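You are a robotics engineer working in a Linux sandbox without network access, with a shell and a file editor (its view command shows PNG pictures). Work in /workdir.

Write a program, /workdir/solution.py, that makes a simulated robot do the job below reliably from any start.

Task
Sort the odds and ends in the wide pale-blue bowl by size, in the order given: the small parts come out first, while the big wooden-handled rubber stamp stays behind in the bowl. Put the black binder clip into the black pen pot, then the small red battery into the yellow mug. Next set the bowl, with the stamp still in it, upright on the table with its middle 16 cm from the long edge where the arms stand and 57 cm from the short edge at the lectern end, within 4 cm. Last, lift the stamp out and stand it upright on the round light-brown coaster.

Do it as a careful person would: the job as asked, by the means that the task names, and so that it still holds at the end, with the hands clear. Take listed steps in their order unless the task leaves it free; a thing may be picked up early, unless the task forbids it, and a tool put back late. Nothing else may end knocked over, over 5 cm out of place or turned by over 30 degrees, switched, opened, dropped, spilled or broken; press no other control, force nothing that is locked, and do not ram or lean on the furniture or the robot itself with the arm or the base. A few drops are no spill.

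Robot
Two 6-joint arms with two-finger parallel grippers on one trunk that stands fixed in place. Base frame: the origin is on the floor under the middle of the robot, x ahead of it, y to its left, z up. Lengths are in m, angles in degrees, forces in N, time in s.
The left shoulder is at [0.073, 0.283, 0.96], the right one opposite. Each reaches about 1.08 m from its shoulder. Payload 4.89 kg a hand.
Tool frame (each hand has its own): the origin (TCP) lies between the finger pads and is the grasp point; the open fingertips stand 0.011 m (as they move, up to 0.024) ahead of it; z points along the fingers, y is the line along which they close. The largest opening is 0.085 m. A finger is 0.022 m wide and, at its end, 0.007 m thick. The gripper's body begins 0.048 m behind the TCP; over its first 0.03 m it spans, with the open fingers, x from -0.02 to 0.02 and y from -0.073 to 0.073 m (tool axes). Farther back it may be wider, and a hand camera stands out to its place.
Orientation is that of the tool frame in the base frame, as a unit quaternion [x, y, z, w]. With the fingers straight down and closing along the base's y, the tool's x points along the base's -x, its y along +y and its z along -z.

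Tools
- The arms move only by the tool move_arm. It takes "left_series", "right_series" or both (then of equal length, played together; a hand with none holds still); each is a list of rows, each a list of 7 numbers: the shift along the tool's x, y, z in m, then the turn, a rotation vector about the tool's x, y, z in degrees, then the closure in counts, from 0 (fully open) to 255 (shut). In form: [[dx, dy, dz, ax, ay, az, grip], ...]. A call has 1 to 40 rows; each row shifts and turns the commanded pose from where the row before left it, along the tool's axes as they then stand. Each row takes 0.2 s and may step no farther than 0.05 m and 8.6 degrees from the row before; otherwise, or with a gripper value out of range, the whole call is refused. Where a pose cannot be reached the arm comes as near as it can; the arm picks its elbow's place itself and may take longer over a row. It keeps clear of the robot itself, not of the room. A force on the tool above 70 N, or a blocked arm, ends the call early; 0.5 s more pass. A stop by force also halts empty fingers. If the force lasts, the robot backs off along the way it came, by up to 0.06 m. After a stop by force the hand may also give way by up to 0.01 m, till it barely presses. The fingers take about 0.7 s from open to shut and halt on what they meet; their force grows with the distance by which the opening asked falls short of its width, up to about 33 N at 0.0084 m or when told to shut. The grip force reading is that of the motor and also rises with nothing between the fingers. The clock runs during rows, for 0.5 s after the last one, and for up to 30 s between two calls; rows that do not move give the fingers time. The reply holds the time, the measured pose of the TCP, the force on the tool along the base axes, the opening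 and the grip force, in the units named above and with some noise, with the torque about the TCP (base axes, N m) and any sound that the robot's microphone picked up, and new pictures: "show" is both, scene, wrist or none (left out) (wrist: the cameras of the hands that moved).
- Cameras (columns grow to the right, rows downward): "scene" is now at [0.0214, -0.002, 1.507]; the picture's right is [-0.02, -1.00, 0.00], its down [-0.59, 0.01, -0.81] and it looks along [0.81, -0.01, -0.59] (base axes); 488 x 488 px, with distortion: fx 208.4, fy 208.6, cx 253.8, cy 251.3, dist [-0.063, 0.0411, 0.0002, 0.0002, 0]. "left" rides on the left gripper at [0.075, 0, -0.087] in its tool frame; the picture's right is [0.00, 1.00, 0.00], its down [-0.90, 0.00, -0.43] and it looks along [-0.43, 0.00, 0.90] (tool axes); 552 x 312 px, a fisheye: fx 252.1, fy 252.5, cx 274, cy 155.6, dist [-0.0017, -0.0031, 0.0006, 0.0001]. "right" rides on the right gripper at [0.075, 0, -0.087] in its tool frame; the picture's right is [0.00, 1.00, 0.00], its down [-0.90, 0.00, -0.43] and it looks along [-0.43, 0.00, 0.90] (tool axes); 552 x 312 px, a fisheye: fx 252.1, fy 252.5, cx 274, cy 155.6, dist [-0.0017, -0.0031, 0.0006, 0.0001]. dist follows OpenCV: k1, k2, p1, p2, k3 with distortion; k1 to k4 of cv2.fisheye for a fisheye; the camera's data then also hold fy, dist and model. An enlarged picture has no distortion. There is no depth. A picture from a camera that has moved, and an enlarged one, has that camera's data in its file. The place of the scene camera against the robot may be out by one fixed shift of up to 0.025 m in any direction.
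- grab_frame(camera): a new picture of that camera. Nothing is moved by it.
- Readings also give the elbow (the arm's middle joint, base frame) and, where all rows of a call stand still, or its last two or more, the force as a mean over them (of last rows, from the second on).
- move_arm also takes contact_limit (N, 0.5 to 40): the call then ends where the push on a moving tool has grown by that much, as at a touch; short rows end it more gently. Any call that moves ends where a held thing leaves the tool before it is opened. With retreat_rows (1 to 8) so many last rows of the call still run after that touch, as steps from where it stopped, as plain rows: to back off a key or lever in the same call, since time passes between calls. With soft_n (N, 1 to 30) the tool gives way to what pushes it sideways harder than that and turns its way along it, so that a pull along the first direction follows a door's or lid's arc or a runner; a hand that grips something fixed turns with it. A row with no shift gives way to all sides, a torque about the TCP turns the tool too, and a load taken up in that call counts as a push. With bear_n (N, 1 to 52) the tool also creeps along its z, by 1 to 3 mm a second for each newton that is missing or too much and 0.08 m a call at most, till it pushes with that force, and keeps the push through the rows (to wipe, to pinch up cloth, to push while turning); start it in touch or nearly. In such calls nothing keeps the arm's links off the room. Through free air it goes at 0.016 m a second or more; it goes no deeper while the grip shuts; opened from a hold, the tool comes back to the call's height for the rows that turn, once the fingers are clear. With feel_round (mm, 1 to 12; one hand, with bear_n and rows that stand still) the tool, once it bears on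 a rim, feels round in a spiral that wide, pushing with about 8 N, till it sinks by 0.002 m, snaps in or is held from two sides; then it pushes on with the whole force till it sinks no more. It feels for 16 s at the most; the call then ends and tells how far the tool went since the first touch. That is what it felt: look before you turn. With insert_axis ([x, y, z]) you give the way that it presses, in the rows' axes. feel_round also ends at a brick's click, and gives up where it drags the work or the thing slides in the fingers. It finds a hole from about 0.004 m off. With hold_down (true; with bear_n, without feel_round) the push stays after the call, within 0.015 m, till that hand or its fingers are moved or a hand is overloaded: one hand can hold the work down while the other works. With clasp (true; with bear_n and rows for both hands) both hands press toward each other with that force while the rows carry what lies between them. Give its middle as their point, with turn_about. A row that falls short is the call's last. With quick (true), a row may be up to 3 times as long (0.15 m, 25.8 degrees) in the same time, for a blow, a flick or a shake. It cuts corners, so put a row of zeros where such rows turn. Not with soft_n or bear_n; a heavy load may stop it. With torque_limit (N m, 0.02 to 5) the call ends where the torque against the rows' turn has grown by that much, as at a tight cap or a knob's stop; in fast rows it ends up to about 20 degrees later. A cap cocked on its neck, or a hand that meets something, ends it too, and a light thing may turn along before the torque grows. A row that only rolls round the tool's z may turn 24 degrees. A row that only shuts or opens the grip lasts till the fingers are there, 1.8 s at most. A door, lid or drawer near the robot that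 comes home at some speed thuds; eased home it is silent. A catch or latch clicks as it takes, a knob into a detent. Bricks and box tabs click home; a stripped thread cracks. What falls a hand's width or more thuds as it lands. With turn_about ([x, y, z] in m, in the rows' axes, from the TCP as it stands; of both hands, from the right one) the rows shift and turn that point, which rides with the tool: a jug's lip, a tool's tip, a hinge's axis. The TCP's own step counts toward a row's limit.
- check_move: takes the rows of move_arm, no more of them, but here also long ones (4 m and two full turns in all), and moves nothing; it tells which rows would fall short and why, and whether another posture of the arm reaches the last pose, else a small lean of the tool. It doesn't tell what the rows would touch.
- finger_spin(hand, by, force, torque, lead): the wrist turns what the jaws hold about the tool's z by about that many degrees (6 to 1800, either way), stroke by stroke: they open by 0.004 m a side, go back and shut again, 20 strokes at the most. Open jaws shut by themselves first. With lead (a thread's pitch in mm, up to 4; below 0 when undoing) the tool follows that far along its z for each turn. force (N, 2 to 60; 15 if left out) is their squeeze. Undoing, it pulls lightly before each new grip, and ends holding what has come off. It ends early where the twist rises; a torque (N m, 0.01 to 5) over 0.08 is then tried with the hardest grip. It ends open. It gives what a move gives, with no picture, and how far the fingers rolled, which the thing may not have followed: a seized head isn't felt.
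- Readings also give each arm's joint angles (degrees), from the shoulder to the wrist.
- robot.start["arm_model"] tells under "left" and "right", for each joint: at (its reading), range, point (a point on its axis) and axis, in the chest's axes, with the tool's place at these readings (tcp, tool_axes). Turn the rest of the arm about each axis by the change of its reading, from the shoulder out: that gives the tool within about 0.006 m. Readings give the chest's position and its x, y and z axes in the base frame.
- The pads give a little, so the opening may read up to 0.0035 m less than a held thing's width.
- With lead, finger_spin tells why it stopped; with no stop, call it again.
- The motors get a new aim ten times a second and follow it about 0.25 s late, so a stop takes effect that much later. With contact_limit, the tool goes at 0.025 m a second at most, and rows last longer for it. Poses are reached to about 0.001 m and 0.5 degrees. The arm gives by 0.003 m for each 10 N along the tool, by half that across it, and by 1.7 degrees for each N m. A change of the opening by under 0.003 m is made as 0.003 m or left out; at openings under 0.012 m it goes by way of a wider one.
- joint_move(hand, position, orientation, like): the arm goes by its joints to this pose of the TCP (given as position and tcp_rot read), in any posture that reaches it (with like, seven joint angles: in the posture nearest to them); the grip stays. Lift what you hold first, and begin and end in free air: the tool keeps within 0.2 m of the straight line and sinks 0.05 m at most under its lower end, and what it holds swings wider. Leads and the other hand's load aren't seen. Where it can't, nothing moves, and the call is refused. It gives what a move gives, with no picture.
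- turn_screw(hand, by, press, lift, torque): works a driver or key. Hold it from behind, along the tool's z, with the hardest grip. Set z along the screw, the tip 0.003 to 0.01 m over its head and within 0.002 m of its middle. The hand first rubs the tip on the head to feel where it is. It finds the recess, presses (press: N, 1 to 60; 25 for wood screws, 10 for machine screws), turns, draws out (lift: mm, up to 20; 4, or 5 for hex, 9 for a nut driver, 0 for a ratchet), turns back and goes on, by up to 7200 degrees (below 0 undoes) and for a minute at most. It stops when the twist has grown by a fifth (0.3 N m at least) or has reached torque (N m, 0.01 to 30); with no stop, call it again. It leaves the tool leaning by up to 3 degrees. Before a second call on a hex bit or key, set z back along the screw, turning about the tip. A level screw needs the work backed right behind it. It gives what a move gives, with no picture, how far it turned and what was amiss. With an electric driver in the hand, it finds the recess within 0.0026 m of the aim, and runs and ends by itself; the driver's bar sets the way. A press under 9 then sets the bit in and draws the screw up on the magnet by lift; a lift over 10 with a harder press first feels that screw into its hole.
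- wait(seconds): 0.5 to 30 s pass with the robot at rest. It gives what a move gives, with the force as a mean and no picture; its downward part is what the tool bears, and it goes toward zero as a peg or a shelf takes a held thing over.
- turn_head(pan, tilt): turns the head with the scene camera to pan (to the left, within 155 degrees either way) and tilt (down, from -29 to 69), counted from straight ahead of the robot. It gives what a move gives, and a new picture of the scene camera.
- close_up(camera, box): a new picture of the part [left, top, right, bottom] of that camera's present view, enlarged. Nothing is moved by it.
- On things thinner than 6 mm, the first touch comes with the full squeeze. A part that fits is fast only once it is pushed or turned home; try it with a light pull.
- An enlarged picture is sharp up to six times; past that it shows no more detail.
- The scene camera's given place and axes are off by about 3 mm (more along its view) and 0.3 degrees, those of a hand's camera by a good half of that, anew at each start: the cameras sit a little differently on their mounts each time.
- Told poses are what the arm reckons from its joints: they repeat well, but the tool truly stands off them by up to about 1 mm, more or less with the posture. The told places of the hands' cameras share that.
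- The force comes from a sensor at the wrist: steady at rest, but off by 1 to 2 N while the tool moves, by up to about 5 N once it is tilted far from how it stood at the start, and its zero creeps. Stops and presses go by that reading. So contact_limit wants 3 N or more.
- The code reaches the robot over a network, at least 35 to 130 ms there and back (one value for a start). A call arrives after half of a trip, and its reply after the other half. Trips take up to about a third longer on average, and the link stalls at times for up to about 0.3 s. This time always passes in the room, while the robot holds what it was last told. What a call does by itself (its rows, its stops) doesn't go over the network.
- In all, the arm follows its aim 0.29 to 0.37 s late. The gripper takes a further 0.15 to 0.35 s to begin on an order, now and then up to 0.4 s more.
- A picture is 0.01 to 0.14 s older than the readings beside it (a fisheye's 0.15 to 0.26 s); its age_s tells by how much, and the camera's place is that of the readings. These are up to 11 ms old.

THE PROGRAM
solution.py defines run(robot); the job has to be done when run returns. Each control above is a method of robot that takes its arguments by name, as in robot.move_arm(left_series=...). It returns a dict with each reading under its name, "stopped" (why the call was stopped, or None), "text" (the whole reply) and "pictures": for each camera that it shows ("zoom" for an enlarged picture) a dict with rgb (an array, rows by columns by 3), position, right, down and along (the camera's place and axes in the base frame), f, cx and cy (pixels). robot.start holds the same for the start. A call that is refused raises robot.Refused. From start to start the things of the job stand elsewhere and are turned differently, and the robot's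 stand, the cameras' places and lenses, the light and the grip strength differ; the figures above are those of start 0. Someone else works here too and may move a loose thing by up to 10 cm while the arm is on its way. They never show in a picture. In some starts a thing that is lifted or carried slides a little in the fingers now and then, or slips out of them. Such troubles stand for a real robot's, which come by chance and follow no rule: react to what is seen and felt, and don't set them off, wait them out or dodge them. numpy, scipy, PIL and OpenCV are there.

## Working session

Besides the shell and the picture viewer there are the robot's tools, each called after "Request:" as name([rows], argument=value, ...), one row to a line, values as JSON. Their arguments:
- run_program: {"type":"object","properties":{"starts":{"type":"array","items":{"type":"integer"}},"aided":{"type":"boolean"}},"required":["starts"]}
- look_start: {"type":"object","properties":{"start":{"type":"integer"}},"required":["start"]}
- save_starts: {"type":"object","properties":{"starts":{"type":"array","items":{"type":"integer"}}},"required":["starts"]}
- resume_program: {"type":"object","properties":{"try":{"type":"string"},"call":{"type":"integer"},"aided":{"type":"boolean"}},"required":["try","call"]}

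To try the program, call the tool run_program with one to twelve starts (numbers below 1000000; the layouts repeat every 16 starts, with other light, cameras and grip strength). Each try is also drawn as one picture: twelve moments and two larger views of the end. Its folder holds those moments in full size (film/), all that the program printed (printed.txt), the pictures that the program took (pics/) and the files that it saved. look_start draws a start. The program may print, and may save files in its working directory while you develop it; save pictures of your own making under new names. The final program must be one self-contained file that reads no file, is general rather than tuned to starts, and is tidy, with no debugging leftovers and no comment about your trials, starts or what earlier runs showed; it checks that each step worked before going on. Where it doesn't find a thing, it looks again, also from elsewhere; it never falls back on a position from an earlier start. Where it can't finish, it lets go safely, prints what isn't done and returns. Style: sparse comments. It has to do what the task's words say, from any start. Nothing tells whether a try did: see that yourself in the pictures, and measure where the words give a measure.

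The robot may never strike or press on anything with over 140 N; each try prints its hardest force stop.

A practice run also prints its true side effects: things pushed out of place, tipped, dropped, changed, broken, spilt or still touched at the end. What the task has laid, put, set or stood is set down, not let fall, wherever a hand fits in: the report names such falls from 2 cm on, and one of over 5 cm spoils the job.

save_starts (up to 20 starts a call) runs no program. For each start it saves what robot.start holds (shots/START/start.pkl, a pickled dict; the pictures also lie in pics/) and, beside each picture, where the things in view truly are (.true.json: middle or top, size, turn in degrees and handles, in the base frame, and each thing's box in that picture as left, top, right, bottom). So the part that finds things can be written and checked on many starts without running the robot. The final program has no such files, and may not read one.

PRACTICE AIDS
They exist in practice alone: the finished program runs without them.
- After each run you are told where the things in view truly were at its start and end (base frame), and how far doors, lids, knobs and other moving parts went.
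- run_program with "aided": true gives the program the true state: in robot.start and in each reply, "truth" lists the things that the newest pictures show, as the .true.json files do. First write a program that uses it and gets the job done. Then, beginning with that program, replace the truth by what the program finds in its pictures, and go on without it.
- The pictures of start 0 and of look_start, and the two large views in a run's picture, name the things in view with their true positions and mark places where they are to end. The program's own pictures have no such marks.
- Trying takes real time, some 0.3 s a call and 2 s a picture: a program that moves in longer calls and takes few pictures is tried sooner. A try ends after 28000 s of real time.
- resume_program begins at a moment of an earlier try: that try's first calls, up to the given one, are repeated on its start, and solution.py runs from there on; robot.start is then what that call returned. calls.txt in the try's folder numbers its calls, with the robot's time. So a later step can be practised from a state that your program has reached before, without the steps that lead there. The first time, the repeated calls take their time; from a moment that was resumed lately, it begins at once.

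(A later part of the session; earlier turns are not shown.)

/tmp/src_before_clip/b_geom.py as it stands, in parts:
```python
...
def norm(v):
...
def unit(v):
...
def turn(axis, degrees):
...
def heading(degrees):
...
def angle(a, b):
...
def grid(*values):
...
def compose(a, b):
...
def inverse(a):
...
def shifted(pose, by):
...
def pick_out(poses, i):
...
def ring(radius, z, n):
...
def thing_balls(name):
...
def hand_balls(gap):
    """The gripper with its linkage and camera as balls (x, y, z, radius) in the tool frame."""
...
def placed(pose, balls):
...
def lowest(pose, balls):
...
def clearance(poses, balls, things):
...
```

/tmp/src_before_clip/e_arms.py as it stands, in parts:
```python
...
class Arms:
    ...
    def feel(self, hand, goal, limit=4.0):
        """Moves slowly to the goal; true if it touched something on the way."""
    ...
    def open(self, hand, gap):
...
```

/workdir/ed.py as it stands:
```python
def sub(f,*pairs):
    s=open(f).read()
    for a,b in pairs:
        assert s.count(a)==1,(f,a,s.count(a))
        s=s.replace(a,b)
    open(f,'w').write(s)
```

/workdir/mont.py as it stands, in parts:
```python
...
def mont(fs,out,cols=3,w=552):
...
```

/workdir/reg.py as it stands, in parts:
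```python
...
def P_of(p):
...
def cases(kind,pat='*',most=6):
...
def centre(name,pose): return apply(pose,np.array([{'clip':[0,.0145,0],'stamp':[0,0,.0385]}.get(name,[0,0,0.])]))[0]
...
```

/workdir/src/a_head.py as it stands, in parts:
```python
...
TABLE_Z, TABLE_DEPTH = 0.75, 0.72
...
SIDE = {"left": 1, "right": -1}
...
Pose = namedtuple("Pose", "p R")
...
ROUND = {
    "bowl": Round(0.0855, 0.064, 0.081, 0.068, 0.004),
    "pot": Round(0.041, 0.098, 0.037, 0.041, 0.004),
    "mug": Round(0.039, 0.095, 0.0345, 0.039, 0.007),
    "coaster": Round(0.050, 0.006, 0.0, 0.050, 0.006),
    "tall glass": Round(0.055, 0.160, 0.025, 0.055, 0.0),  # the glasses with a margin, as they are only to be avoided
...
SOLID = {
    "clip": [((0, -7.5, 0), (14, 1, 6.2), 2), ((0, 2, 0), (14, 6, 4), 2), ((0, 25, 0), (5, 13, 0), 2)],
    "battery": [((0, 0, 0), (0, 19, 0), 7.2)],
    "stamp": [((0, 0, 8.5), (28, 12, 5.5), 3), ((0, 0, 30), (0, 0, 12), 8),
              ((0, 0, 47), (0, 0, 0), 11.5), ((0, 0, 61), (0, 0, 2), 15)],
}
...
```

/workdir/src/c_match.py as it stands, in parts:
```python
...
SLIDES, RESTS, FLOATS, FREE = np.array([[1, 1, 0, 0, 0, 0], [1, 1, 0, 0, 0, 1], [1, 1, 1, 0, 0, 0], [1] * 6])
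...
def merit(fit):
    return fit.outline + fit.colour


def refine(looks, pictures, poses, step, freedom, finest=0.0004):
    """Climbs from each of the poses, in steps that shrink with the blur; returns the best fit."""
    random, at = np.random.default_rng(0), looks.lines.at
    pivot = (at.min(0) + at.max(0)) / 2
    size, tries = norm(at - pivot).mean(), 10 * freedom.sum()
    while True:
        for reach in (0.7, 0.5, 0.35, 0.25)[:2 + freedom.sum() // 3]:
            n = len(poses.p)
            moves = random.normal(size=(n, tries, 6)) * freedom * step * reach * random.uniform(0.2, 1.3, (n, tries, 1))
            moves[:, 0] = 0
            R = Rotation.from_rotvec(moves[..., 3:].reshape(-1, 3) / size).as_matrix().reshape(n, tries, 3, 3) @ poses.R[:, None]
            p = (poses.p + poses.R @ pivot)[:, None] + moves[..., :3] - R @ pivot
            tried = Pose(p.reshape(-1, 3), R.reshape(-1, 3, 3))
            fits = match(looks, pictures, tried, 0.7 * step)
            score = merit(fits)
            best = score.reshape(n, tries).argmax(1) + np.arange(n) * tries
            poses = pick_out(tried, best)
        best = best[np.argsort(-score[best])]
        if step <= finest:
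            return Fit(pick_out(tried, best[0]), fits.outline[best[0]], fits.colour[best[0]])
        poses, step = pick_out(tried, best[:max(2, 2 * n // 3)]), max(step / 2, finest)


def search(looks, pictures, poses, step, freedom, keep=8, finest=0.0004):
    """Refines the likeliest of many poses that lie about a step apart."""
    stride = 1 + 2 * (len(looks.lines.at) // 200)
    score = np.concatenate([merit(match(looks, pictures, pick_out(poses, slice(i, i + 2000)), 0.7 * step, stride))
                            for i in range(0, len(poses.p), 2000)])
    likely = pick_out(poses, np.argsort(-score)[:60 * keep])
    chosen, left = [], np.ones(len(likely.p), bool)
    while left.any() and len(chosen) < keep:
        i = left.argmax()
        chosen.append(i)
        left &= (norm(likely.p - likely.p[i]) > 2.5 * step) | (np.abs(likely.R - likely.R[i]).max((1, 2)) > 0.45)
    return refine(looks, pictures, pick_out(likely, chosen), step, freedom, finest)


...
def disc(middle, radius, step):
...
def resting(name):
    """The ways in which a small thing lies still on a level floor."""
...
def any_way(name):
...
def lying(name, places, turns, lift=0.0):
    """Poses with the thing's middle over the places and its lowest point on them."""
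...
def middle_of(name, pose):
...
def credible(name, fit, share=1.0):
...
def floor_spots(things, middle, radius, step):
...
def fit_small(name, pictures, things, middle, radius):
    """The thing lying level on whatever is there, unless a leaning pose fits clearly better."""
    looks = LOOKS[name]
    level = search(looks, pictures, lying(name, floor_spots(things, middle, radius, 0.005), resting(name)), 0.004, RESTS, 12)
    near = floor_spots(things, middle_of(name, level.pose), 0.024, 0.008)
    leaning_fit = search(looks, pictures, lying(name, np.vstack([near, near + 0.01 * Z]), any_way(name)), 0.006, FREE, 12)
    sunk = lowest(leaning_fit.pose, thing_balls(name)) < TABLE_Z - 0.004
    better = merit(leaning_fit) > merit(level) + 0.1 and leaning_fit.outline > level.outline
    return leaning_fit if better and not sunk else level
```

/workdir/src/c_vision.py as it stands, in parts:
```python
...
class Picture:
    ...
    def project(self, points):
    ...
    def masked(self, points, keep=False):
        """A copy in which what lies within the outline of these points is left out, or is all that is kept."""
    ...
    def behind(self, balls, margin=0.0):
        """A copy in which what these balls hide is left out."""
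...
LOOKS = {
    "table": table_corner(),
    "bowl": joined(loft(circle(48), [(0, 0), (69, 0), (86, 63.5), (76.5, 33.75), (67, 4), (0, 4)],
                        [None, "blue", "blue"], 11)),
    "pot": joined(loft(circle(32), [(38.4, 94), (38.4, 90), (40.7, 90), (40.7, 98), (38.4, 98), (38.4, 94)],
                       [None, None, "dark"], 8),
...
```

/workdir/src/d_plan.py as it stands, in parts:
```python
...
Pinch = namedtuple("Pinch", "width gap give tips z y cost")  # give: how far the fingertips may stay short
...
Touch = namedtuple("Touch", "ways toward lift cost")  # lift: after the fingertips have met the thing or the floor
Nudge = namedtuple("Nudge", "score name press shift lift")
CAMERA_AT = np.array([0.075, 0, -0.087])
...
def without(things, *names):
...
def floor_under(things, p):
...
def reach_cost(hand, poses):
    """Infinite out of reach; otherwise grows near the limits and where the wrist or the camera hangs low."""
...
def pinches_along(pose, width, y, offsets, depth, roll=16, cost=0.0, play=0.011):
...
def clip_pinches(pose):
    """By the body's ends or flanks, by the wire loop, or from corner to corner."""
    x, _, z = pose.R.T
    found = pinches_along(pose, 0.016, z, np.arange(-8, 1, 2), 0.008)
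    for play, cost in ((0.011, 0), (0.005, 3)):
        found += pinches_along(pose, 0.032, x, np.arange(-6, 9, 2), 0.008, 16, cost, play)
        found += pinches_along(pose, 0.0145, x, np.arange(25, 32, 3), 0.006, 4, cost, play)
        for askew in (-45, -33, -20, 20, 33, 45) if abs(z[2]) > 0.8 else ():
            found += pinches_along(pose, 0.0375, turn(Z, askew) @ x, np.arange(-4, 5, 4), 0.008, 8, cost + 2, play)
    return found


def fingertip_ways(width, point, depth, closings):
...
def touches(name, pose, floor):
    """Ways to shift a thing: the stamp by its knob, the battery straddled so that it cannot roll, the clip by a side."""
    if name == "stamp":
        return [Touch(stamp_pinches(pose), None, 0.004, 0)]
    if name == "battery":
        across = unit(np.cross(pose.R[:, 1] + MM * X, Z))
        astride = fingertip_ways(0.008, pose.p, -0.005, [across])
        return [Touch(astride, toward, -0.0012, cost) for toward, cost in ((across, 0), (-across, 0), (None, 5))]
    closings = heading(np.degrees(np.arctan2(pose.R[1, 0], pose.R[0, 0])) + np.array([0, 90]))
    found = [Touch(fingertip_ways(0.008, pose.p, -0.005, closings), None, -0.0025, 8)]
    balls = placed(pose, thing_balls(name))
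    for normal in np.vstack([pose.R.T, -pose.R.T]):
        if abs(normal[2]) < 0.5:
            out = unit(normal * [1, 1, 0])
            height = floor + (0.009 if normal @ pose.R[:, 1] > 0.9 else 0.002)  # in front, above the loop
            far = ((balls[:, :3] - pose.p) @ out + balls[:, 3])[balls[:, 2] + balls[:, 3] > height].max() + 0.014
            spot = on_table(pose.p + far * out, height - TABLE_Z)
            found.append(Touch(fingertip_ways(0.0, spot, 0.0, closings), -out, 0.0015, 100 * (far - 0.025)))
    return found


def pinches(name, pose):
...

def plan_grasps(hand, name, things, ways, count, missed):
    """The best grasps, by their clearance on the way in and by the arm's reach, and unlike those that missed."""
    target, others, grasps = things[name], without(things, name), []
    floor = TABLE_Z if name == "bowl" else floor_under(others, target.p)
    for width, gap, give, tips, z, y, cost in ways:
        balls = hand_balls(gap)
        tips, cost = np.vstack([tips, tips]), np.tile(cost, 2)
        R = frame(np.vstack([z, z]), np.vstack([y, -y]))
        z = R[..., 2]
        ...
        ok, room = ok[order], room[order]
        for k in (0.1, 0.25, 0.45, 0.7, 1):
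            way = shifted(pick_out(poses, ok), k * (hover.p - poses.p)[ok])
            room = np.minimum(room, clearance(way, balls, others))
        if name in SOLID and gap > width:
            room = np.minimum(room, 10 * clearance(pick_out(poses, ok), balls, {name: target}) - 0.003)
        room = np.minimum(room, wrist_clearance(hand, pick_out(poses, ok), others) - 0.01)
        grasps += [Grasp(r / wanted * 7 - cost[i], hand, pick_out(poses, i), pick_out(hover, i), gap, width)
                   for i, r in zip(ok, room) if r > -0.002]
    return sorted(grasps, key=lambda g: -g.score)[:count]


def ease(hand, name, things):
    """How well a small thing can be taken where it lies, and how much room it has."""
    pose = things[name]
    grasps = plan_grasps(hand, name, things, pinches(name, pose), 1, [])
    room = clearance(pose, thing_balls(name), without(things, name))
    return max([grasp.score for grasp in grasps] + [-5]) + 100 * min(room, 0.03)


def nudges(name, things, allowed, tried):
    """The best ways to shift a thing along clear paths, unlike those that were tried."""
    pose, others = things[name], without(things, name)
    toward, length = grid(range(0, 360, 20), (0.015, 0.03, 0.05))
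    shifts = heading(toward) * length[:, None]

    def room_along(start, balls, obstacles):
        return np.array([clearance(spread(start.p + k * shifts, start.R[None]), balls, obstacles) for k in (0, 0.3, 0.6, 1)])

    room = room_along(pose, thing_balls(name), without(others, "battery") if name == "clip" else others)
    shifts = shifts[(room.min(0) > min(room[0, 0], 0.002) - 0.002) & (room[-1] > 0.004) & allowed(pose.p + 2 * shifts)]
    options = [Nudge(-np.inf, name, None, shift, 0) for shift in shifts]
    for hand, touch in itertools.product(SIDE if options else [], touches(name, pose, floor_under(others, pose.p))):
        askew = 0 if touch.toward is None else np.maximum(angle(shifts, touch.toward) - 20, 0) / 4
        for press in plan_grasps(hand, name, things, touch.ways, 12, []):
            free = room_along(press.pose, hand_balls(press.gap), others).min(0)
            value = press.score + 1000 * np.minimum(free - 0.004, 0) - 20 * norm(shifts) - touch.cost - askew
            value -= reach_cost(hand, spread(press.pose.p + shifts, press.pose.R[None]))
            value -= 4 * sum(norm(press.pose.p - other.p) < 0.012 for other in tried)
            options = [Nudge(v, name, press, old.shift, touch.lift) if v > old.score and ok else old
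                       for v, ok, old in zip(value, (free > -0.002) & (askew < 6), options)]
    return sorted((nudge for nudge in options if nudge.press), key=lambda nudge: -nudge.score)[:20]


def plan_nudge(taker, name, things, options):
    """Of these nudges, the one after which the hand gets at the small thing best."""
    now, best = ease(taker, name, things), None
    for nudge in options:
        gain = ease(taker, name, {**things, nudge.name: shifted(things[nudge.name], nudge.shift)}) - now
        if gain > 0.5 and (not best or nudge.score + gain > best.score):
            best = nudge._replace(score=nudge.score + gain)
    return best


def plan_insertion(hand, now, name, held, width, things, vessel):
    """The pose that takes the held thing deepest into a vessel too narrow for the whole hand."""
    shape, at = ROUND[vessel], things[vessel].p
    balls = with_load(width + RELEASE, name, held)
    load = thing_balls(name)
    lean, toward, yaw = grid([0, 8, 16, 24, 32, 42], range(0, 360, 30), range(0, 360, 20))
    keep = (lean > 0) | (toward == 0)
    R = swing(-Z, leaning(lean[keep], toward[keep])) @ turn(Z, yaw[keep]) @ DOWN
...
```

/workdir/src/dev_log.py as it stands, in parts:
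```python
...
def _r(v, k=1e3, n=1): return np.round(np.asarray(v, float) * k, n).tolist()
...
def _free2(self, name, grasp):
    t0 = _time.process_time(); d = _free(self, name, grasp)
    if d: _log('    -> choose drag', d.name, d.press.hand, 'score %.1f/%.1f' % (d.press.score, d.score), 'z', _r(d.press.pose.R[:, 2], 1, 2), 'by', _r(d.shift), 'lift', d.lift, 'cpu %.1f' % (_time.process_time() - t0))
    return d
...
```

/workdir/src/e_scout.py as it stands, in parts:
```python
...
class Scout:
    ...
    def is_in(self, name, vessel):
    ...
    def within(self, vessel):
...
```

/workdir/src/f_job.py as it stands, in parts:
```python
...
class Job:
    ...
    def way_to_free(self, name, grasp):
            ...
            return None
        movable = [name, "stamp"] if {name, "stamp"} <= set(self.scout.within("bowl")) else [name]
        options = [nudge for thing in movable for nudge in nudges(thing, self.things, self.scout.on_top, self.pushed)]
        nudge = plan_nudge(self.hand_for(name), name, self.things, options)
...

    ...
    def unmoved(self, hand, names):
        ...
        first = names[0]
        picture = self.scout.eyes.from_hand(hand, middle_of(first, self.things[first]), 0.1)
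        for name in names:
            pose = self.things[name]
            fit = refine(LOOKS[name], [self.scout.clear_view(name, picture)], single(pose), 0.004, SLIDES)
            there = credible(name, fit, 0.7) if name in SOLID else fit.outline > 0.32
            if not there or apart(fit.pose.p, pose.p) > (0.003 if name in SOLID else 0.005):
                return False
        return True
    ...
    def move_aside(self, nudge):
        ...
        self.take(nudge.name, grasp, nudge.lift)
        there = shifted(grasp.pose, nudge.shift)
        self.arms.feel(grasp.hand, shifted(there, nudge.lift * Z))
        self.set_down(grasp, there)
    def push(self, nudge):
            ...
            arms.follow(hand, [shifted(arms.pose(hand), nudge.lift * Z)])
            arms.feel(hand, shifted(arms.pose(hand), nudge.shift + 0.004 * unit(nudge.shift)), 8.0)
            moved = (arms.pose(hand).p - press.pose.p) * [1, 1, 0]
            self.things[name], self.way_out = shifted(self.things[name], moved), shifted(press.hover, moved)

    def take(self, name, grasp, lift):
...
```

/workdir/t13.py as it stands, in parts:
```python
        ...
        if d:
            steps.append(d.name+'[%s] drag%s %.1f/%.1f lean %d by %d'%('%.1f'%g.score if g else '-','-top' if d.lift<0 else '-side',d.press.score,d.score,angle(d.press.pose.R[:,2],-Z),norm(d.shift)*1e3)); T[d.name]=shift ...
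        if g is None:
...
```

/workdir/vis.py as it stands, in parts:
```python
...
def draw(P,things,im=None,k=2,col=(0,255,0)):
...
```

```bash
cd /workdir; grep -E "~ truth pot \[0.92, 0.419" runs/0*/out.txt; f=$(grep -lE "~ truth pot \[0.92, 0.419" runs/0*/out.txt); grep -B12 -A22 "~ truth pot \[0.92, 0.419" $f | cut -c1-150
```

```text
runs/015_start6/out.txt:   ~ truth pot [0.92, 0.419, 0.799] -> [0.838, 0.452, 0.799] 21.0 0 call 24
       17 stamp ok  0.39 0.93 [0.879, 0.044, 0.754] tilt 0 err [-1.6, -1.3, 0.5]
       17 clip ok  0.51 0.92 [0.849, 0.073, 0.762] tilt 0 err [-1.0, -0.6, 0.5]
       17 battery ok  0.54 0.66 [0.84, 0.034, 0.761] tilt 0 err [-1.2, -0.5, 0.2]
    -> choose clip pot left score 6.5/0.3 at [0.849, 0.082, 0.78] z [-0.0, -0.07, -1.0] w 0.032 cpu 1.0
 36.7 #17 take clip
 48.6 #19 unmoved left
       20 clip ok  0.62 0.95 [0.849, 0.072, 0.762] tilt 0 err [-1.2, -1.2, 0.5]
    shut 0.032
   ~ truth clip [0.849, 0.087, 0.762] -> [0.848, 0.094, 0.859] -1.0 1 call 23
 58.9 #23 deliver clip
   FAULT drop clip 12 21
   ~ truth clip [0.848, 0.094, 0.859] -> [0.869, 0.361, 0.758] 35.0 0 call 24
   ~ truth pot [0.92, 0.419, 0.799] -> [0.838, 0.452, 0.799] 21.0 0 call 24
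   ~ 24 heard: thud
   !! deliver clip Lost 
 62.8 #24 fell clip
 62.8 #24 back_off 
       28 clip ok  0.53 1.00 [0.877, 0.347, 0.763] tilt 101 err [9.7, -16.0, 19.3]
 67.9 #28 look_at left clip
       32 clip ok  0.67 0.72 [0.876, 0.35, 0.761] tilt 2 err [-0.8, 0.6, 3.1]
    -> choose clip pot left score 5.6/-1.1 at [0.878, 0.343, 0.779] z [-0.1, 0.34, -0.94] w 0.032 cpu 0.7
 73.8 #32 take clip
 81.7 #34 unmoved left
       35 clip ok  0.47 0.98 [0.875, 0.349, 0.761] tilt 2 err [-2.0, 0.4, 3.1]
    shut 0.0328
   ~ truth clip [0.869, 0.362, 0.759] -> [0.873, 0.351, 0.758] 37.0 0 call 38
   ~ stopped 38 stopped in row 7 (left hand): the held thing left the tool; the commanded pose is now the measured one
   !! take clip Lost 
 91.6 #38 fell clip
 91.6 #38 back_off 
       43 clip ok  0.58 0.99 [0.879, 0.341, 0.758] tilt 0 err [-2.4, 1.4, 0.5]
 99.5 #43 look_at left clip
       47 clip ok  0.59 0.67 [0.88, 0.338, 0.758] tilt 0 err [-1.3, -1.1, 0.5]
    -> choose clip pot left score 6.4/-0.5 at [0.884, 0.334, 0.777] z [-0.12, 0.17, -0.98] w 0.032 cpu 0.7
105.4 #47 take clip
```

```bash
cd /workdir; PYTHONPATH=. python - <<'E'
from ed import sub
s=open('src/d_plan.py').read()
a=s.index('def ease('); b=s.index('def plan_insertion')
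s=s[:a]+'''def ease(hand, name, things):
    """Roughly, how well a small thing can be taken where it lies, and how much room it has."""
    pose = things[name]
    ways = [Pinch(*way[:3], *(a[::7] for a in way[3:])) for way in pinches(name, pose)]
    grasps = plan_grasps(hand, name, things, ways, 1, [], -0.02)
    room = clearance(pose, thing_balls(name), without(things, name))
    return max([grasp.score for grasp in grasps] + [-20]) + 100 * min(room, 0.03)


def nudges(name, things, allowed, tried):
    """Ways to shift and turn a thing along clear paths, unlike those that were tried."""
    pose, others = things[name], without(things, name)
    toward, length, twist = grid(range(0, 360, 20), (0.015, 0.03, 0.045), range(-40, 41, 20) if name != "battery" else [0])
    shifts = heading(toward) * length[:, None]

    def motions(k=1.0):
        R = turn(Z, k * twist)
        return Pose(pose.p + k * shifts - R @ pose.p, R)

    def room_along(start, balls, obstacles):
        return np.array([clearance(compose(motions(k), start), balls, obstacles) for k in (0, 0.3, 0.6, 1)])

    room = room_along(pose, thing_balls(name), without(others, "battery") if name == "clip" else others)
    clear = (room.min(0) > min(room[0, 0], 0.002) - 0.002) & (room[-1] > 0.004) & allowed(pose.p + 2 * shifts)
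    shifts, twist = shifts[clear], twist[clear]
    options = [Nudge(-np.inf, name, None, motion, 0) for motion in map(Pose, *motions())]
    for hand, touch in itertools.product(SIDE if options else [], touches(name, pose, floor_under(others, pose.p))):
        for press in plan_grasps(hand, name, things, touch.ways, 8, []):
            ends = compose(motions(), press.pose)
            strokes = ends.p - press.pose.p
            askew = 0 if touch.toward is None else angle(strokes, turn(Z, twist / 2) @ touch.toward) + np.abs(twist) / 2
            free = room_along(press.pose, hand_balls(press.gap), others).min(0)
            value = press.score + 1000 * np.minimum(free - 0.004, 0) - 20 * norm(shifts) - np.abs(twist) / 40 - touch.cost
            value -= reach_cost(hand, ends) + np.maximum(askew - 20, 0) / 5
            value -= 4 * sum(norm(press.pose.p - other.p) < 0.008 for other in tried)
            able = (free > -0.002) & (askew < 45) & (name == "stamp" or np.abs(twist) < 1500 * norm(strokes))
            options = [Nudge(v, name, press, old.motion, touch.lift) if v > old.score and ok else old
                       for v, ok, old in zip(value, able, options)]
    return sorted((nudge for nudge in options if nudge.press), key=lambda nudge: -nudge.score)[:80]


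def plan_nudge(taker, name, things, options):
    """Of these nudges, the one after which the hand gets at the small thing best."""
    now, best = ease(taker, name, things), None
    for nudge in options:
        gain = ease(taker, name, {**things, nudge.name: compose(nudge.motion, things[nudge.name])}) - now
        if gain > 0.5 and (not best or nudge.score + gain > best.score):
            best = nudge._replace(score=nudge.score + gain)
    return best


'''+s[b:]
s=s.replace("strokes = ends","ways = ends").replace("angle(strokes,","angle(ways,").replace("norm(strokes)","norm(ways)")
open('src/d_plan.py','w').write(s)
sub('src/d_plan.py',
('"score name press shift lift")','"score name press motion lift")'),
('def plan_grasps(hand, name, things, ways, count, missed):','def plan_grasps(hand, name, things, ways, count, missed, least_room=-0.002):'),
('if r > -0.002]','if r > least_room]'),
('''        for askew in (-45, -33, -20, 20, 33, 45) if abs(z[2]) > 0.8 else ():
            found += pinches_along(pose, 0.0375, turn(Z, askew) @ x, np.arange(-4, 5, 4), 0.008, 8, cost + 2, play)
''',''),
('"""By the body\'s ends or flanks, by the wire loop, or from corner to corner."""','"""By the body\'s flanks or ends, or across the wire loop."""'),
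('''    found = [Touch(fingertip_ways(0.008, pose.p, -0.005, closings), None, -0.0025, 8)]
    balls = placed(pose, thing_balls(name))''','''    found, balls = [], placed(pose, thing_balls(name))'''),
)
sub('src/f_job.py',
('''        there = shifted(grasp.pose, nudge.shift)
''','''        there = compose(nudge.motion, grasp.pose)
'''),
('''            arms.feel(hand, shifted(arms.pose(hand), nudge.shift + 0.004 * unit(nudge.shift)), 8.0)
            moved = (arms.pose(hand).p - press.pose.p) * [1, 1, 0]
            self.things[name], self.way_out = shifted(self.things[name], moved), shifted(press.hover, moved)
''','''            end = compose(nudge.motion, arms.pose(hand))
            arms.feel(hand, shifted(end, 0.004 * unit(end.p - arms.pose(hand).p)), 8.0)
            self.things[name] = compose(nudge.motion, self.things[name])
            self.way_out = compose(compose(arms.pose(hand), inverse(press.pose)), press.hover)
'''),
('''        movable = [name, "stamp"] if {name, "stamp"} <= set(self.scout.within("bowl")) else [name]
''','''        movable = self.scout.within("bowl") if self.scout.is_in(name, "bowl") else [name]
'''),
('''        for name in names:
            pose = self.things[name]''','''        unsure = 0.004 * (self.scout.eyes.error[hand] is None)
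        for name in names:
            pose = self.things[name]'''),
('(0.003 if name in SOLID else 0.005):','(0.003 if name in SOLID else 0.005) + unsure:'))
sub('src/c_match.py',
('''    """The thing lying level on whatever is there, unless a leaning pose fits clearly better."""
    looks = LOOKS[name]
    level = search(looks, pictures, lying(name, floor_spots(things, middle, radius, 0.005), resting(name)), 0.004, RESTS, 12)
    near = floor_spots(things, middle_of(name, level.pose), 0.024, 0.008)
    leaning_fit = search(looks, pictures, lying(name, np.vstack([near, near + 0.01 * Z]), any_way(name)), 0.006, FREE, 12)
    sunk = lowest(leaning_fit.pose, thing_balls(name)) < TABLE_Z - 0.004
    better = merit(leaning_fit) > merit(level) + 0.1 and leaning_fit.outline > level.outline
    return leaning_fit if better and not sunk else level''',
'''    """The thing lying level on whatever is there, unless a leaning pose fits clearly better."""
    balls, solid = thing_balls(name), without(things, name, "clip", "battery")
    corners = balls[np.unique(np.argmax(balls[:, :3] @ np.array(grid(*[(-1, 1)] * 3)), 0))]

    def best_of(places, turns, step, freedom, propped=False):
        poses = lying(name, places, turns)
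        room = clearance(poses, corners, solid)
        possible = (room > -0.005) & (room < (0.004 if propped else 1))
        poses = pick_out(poses, possible) if possible.any() else poses
        return search(LOOKS[name], pictures, poses, step, freedom, 12)

    level = best_of(floor_spots(things, middle, radius, 0.005), resting(name), 0.004, RESTS)
    near = floor_spots(things, middle_of(name, level.pose), 0.024, 0.008)
    fits = [best_of(np.vstack([near, near + 0.01 * Z]), any_way(name), 0.006, FREE)]
    if not credible(name, level, 1.3):
        fits.append(best_of(floor_spots(things, middle, radius, 0.008), any_way(name), 0.006, FREE, propped=True))
    return max([level] + [fit for fit in fits if merit(fit) > merit(level) + 0.1 and fit.outline > level.outline
                          and lowest(fit.pose, balls) > TABLE_Z - 0.004], key=merit)'''))
sub('src/dev_log.py',("'by', _r(d.shift), 'lift'","'by', _r(compose(d.motion, self.things[d.name]).p - self.things[d.name].p), 'twist %.0f' % np.degrees(np.arctan2(d.motion.R[1, 0], d.motion.R[0, 0])), 'lift'"))
sub('t13.py',("by %d'%","by %d tw %d'%"),("norm(d.shift)*1e3)); T[d.name]=shifted(T[d.name],d.shift)","norm(compose(d.motion,T[d.name]).p-T[d.name].p)*1e3,np.degrees(np.arctan2(d.motion.R[1,0],d.motion.R[0,0])))); T[d.name]=compose(d.motion,T[d.name]); J.pushed+=[d.press.pose]*(d.name!='stamp')"))
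E
python mkset.py; cat > t32.py <<'E'
from reg import *
ims=[]
for c in cases('bowl','020*',most=99):
    if c['id'] not in sys.argv[1:]: continue
    Ps=[P_of(p) for p in c['pics']]; things=c['things']; t=c['truth']['clip']
    bowl=things['bowl'].p; rim=bowl+ring(ROUND['bowl'].inner,ROUND['bowl'].height,24); Q=[p.masked(rim,keep=True).behind(placed(things['stamp'],thing_balls('stamp')),.0015) for p in Ps]
    t0=time.time(); f=fit_small('clip',Q,things,bowl,.066)
    print(c['id'],'%.2f %.2f %.1f'%(f.outline,f.colour,1e3*norm(centre('clip',f.pose)-np.array(t['centre']))),t['tilt'],round(angle(f.pose.R[:,2],Z)),'%.1fs'%(time.time()-t0),flush=True)
    for P in Ps:
        im=draw(P,{'clip':f.pose},k=2); cc=(P.project(np.array(t['centre']))*2).astype(int); im=cv2.copyMakeBorder(im,600,600,600,600,0)
        ims.append(im[cc[1]+600-200:cc[1]+600+200,cc[0]+600-200:cc[0]+600+200])
mont(ims,'v/m.png',4,400)
E
/usr/bin/time -v python t32.py 020/2#34 020/2#38 020/2#56 020/2#68 020/7#47 020/7#56 020/7#33 020/1#33 2>&1 | grep -E "^020|Error|Maximum res|line"
```

```text
020_start1 13
020_start14 13
020_start2 24
020_start4 13
020_start7 26
020_start9 26
bash: line 303: /usr/bin/time: No such file or directory
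```

View /workdir/v/m.png

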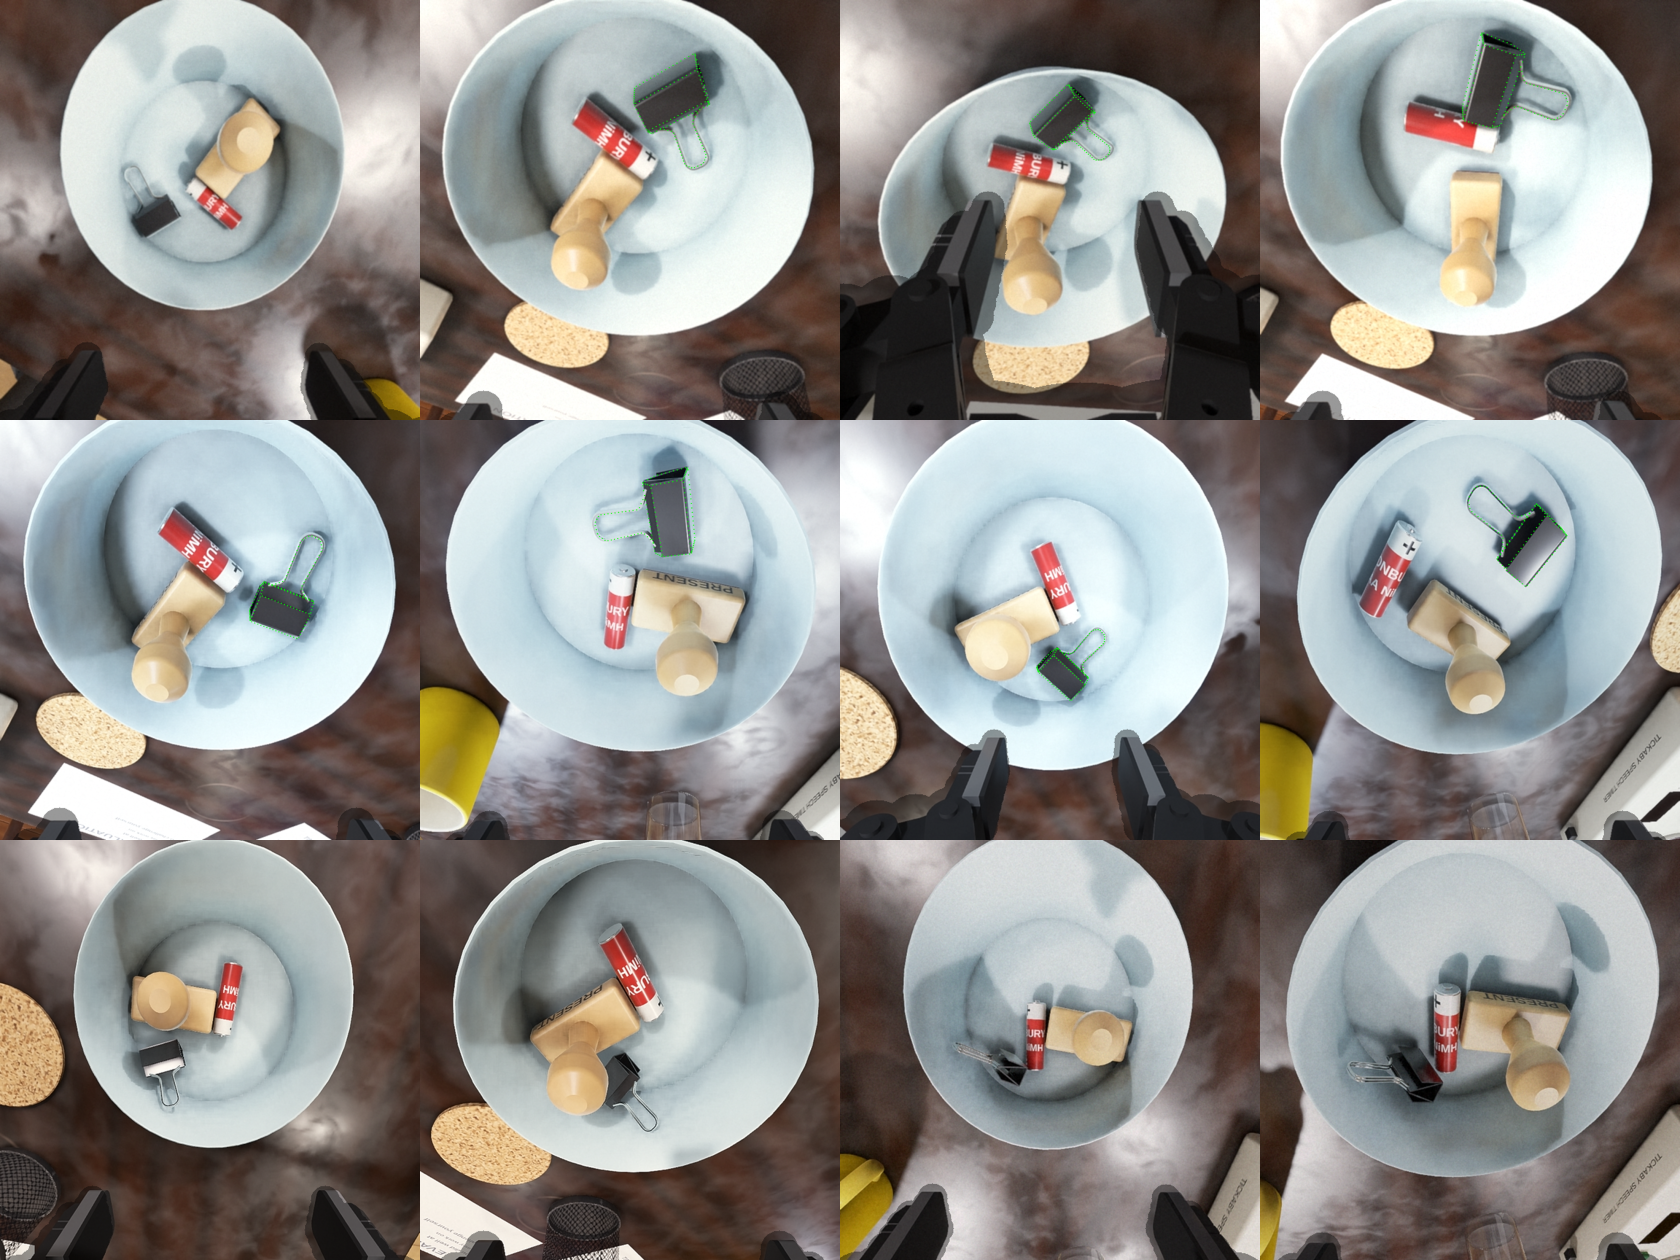

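```bash
cd /workdir; echo "import resource; print(resource.getrusage(resource.RUSAGE_SELF).ru_maxrss/1e3,'MB')" >> t32.py; python t32.py 020/2#34 020/2#38 020/2#56 020/2#68 020/7#47 020/7#56 020/7#33 020/1#33 2>&1 | tail -12
```

```text
020/1#33 0.51 0.85 3.8 166 7 1.0s
020/2#34 0.37 0.89 33.4 150 7 2.2s
020/2#38 0.40 0.87 33.2 150 7 2.3s
020/2#56 0.34 0.94 92.9 151 101 2.0s
020/2#68 0.27 0.94 20.2 151 90 2.3s
020/7#33 0.36 0.85 3.7 97 90 2.2s
020/7#47 0.39 0.93 5.3 93 100 2.1s
020/7#56 0.41 0.91 4.9 93 92 2.2s
673.176 MB
```

```bash
cd /workdir; sed -i 's/possible = (room > -0.005)/possible = (room > -0.003)/' src/c_match.py; python t32.py 020/2#34 020/2#38 020/2#56 020/2#68 020/7#47 020/7#56 020/7#33 020/1#33 2>&1 | tail -12
```

```text
020/1#33 0.51 0.85 3.8 166 7 0.8s
020/2#34 0.37 0.89 33.4 150 7 1.7s
020/2#38 0.39 0.88 33.2 150 7 1.9s
020/2#56 0.34 0.83 20.3 151 90 1.8s
020/2#68 0.27 0.94 20.2 151 90 1.7s
020/7#33 0.36 0.85 3.7 97 90 1.8s
020/7#47 0.41 0.91 4.8 93 92 1.7s
020/7#56 0.41 0.91 4.9 93 92 1.7s
649.712 MB
```

View /workdir/v/m.png

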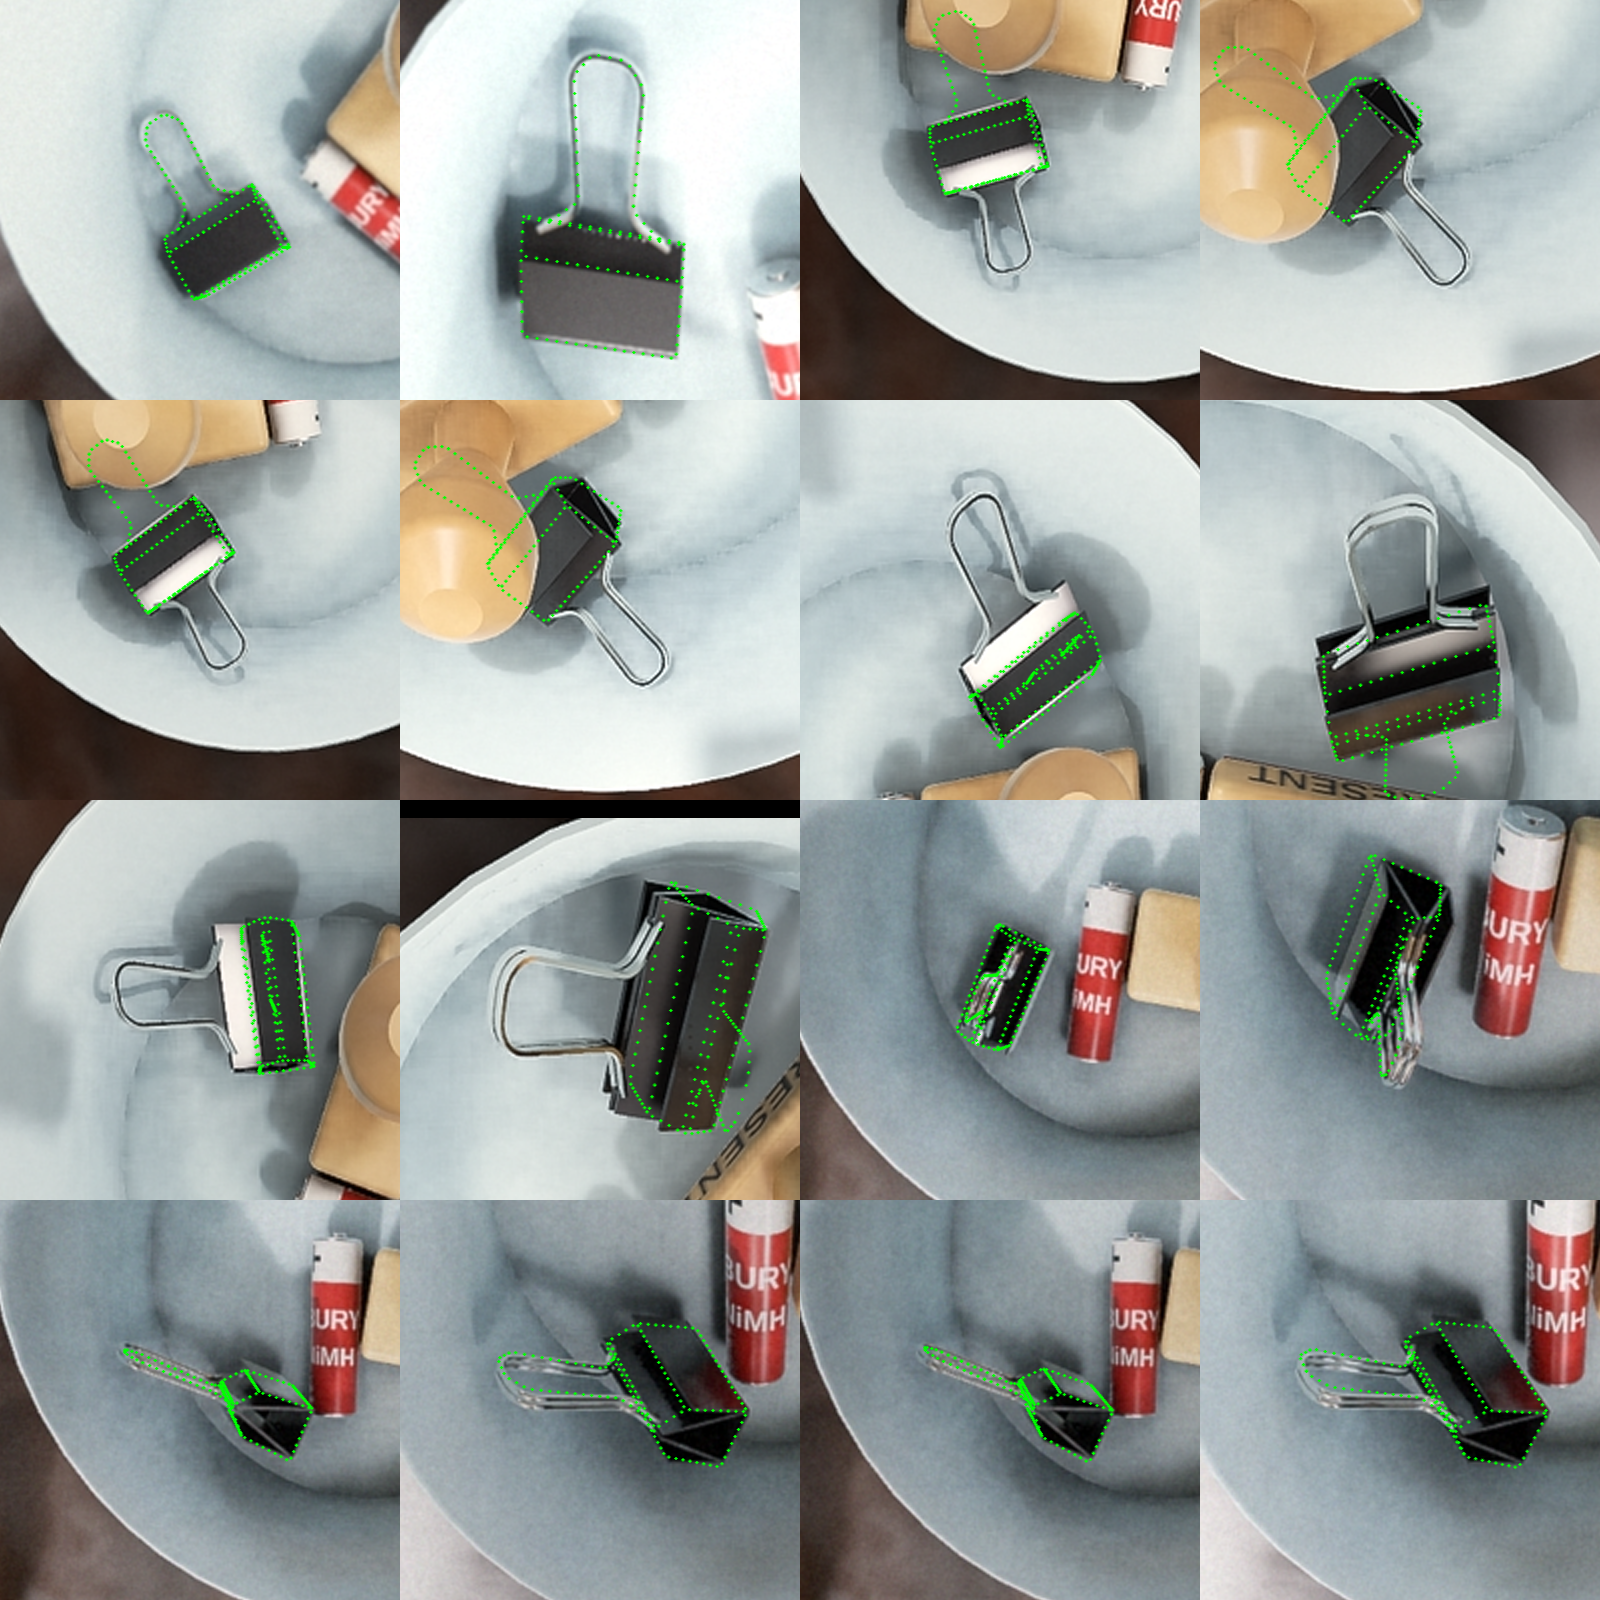

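```bash
cd /workdir; PYTHONPATH=. python - <<'E'
from ed import sub
sub('src/c_match.py',
('def refine(looks, pictures, poses, step, freedom, finest=0.0004):','def refine(looks, pictures, poses, step, freedom, finest=0.0004, possible=None):'),
('''            score = merit(fits)
''','''            score = merit(fits) + (possible(tried) if possible else 0)
'''),
('def search(looks, pictures, poses, step, freedom, keep=8, finest=0.0004):','def search(looks, pictures, poses, step, freedom, keep=8, **options):'),
('step, freedom, finest)\n','step, freedom, **options)\n'),
('''    def best_of(places, turns, step, freedom, propped=False):
        poses = lying(name, places, turns)
        room = clearance(poses, corners, solid)
        possible = (room > -0.003) & (room < (0.004 if propped else 1))
        poses = pick_out(poses, possible) if possible.any() else poses
        return search(LOOKS[name], pictures, poses, step, freedom, 12)
''','''    def possible(poses, farthest=1.0):
        room = clearance(poses, corners, solid)
        return (room > -0.004) & (room < farthest) & (lowest(poses, corners) > TABLE_Z - 0.004)

    def best_of(places, turns, step, freedom, farthest=1.0):
        poses = lying(name, places, turns)
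        keep = possible(poses, farthest)
        return search(LOOKS[name], pictures, pick_out(poses, keep) if keep.any() else poses, step, freedom, 12, possible=possible)
'''),
('''0.006, FREE, propped=True))
    return max([level] + [fit for fit in fits if merit(fit) > merit(level) + 0.1 and fit.outline > level.outline
                          and lowest(fit.pose, balls) > TABLE_Z - 0.004], key=merit)''','''0.006, FREE, 0.004))
    return max([level] + [fit for fit in fits if merit(fit) > merit(level) + 0.1 and fit.outline > level.outline], key=merit)'''))
E
cat >> t32.py <<'E'
c=[c for c in cases('bowl','020_start2',most=99) if c['id'] in sys.argv[1:]]
for c in c:
    Ps=[P_of(p) for p in c['pics']]; things=c['things']; t=c['truth']['clip']; Q=[p.behind(placed(things['stamp'],thing_balls('stamp')),.0015) for p in Ps]
    Rs=any_way('clip'); Rs=Rs[(Rs[:,2,1]>.2)&(Rs[:,1,1]>.5)&(abs(Rs[:,2,0])<.3)]; pl=np.array(t['centre']); pl[2]=.754
    f=search(LOOKS['clip'],Q,lying('clip',disc(pl,.02,.004),Rs),.003,FREE); print(f[1:],1e3*norm(centre('clip',f.pose)-np.array(t['centre'])),clearance(f.pose,thing_balls('clip'),without(things,'clip','battery')))
E
python t32.py 020/2#34 020/2#38 020/2#56 020/2#68 020/7#47 020/7#56 020/7#33 020/1#33 2>&1 | tail -14
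```

```text
020/1#33 0.51 0.85 3.8 166 7 1.0s
020/2#34 0.24 0.97 20.5 150 90 2.0s
020/2#38 0.30 0.96 20.2 150 90 1.9s
020/2#56 0.36 0.96 92.6 151 103 1.9s
020/2#68 0.27 0.94 20.2 151 90 2.2s
020/7#33 0.36 0.85 3.7 97 90 1.9s
020/7#47 0.41 0.91 4.8 93 92 1.8s
020/7#56 0.42 0.90 5.9 93 89 1.9s
668.296 MB
(np.float64(0.6257852517187723), np.float64(0.6815797878979514)) 2.3032043968576907 0.0002765627564530193
(np.float64(0.6462171728132421), np.float64(0.6872075257721796)) 1.9653566835336473 0.000662993507025149
(np.float64(0.6287106972238476), np.float64(0.6079819720010373)) 3.7832723218612174 0.0009125891027757654
(np.float64(0.5756333936068598), np.float64(0.6851926928443208)) 4.482881594474562 0.0007693093180359189
```

```bash
cd /workdir; cp src/c_match.py /tmp/cm.py; sed -i '/^c=\[c for c in cases/,$d' t32.py; T="020/2#34 020/2#38 020/2#56 020/2#68 020/7#47 020/7#56 020/7#33"; sed -i 's/^    return fit.outline + fit.colour/    return fit.outline + np.minimum(fit.colour, 0.7)/' src/c_match.py; echo cap; python t32.py $T | cut -c1-40; cp /tmp/cm.py src/c_match.py; sed -i 's/radius, 0.008), any_way(name), 0.006, FREE, 0.004/radius, 0.006), any_way(name), 0.003, FREE, 0.004/' src/c_match.py; echo fine;  python t32.py $T | cut -c1-40; sed -i 's/^    return fit.outline + fit.colour/    return fit.outline + np.minimum(fit.colour, 0.7)/' src/c_match.py; echo both; python t32.py $T | cut -c1-40; cp /tmp/cm.py src/c_match.py
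```

```text
cap
020/2#34 0.61 0.69 1.9 150 37 2.0s
020/2#38 0.64 0.69 1.8 150 37 1.9s
020/2#56 0.62 0.61 3.9 151 39 1.9s
020/2#68 0.59 0.68 3.8 151 39 1.9s
020/7#33 0.38 0.80 1.5 97 90 2.2s
020/7#47 0.44 0.90 6.3 93 90 2.1s
020/7#56 0.41 0.90 4.5 93 92 2.1s
618.316 MB
fine
020/2#34 0.24 0.97 20.5 150 90 2.9s
020/2#38 0.30 0.96 20.2 150 90 2.9s
020/2#56 0.35 0.96 92.7 151 103 2.7s
020/2#68 0.27 0.94 20.2 151 90 2.7s
020/7#33 0.36 0.85 3.7 97 90 2.8s
020/7#47 0.43 0.93 5.2 93 100 2.7s
020/7#56 0.41 0.91 4.7 93 92 2.6s
744.616 MB
both
020/2#34 0.63 0.68 2.4 150 41 2.7s
020/2#38 0.65 0.69 1.8 150 36 3.0s
020/2#56 0.62 0.61 3.9 151 39 3.0s
020/2#68 0.59 0.68 3.8 151 39 2.9s
020/7#33 0.38 0.80 1.5 97 90 2.9s
020/7#47 0.40 0.70 74.1 93 103 2.9s
020/7#56 0.48 0.69 75.2 93 104 2.8s
743.528 MB
```

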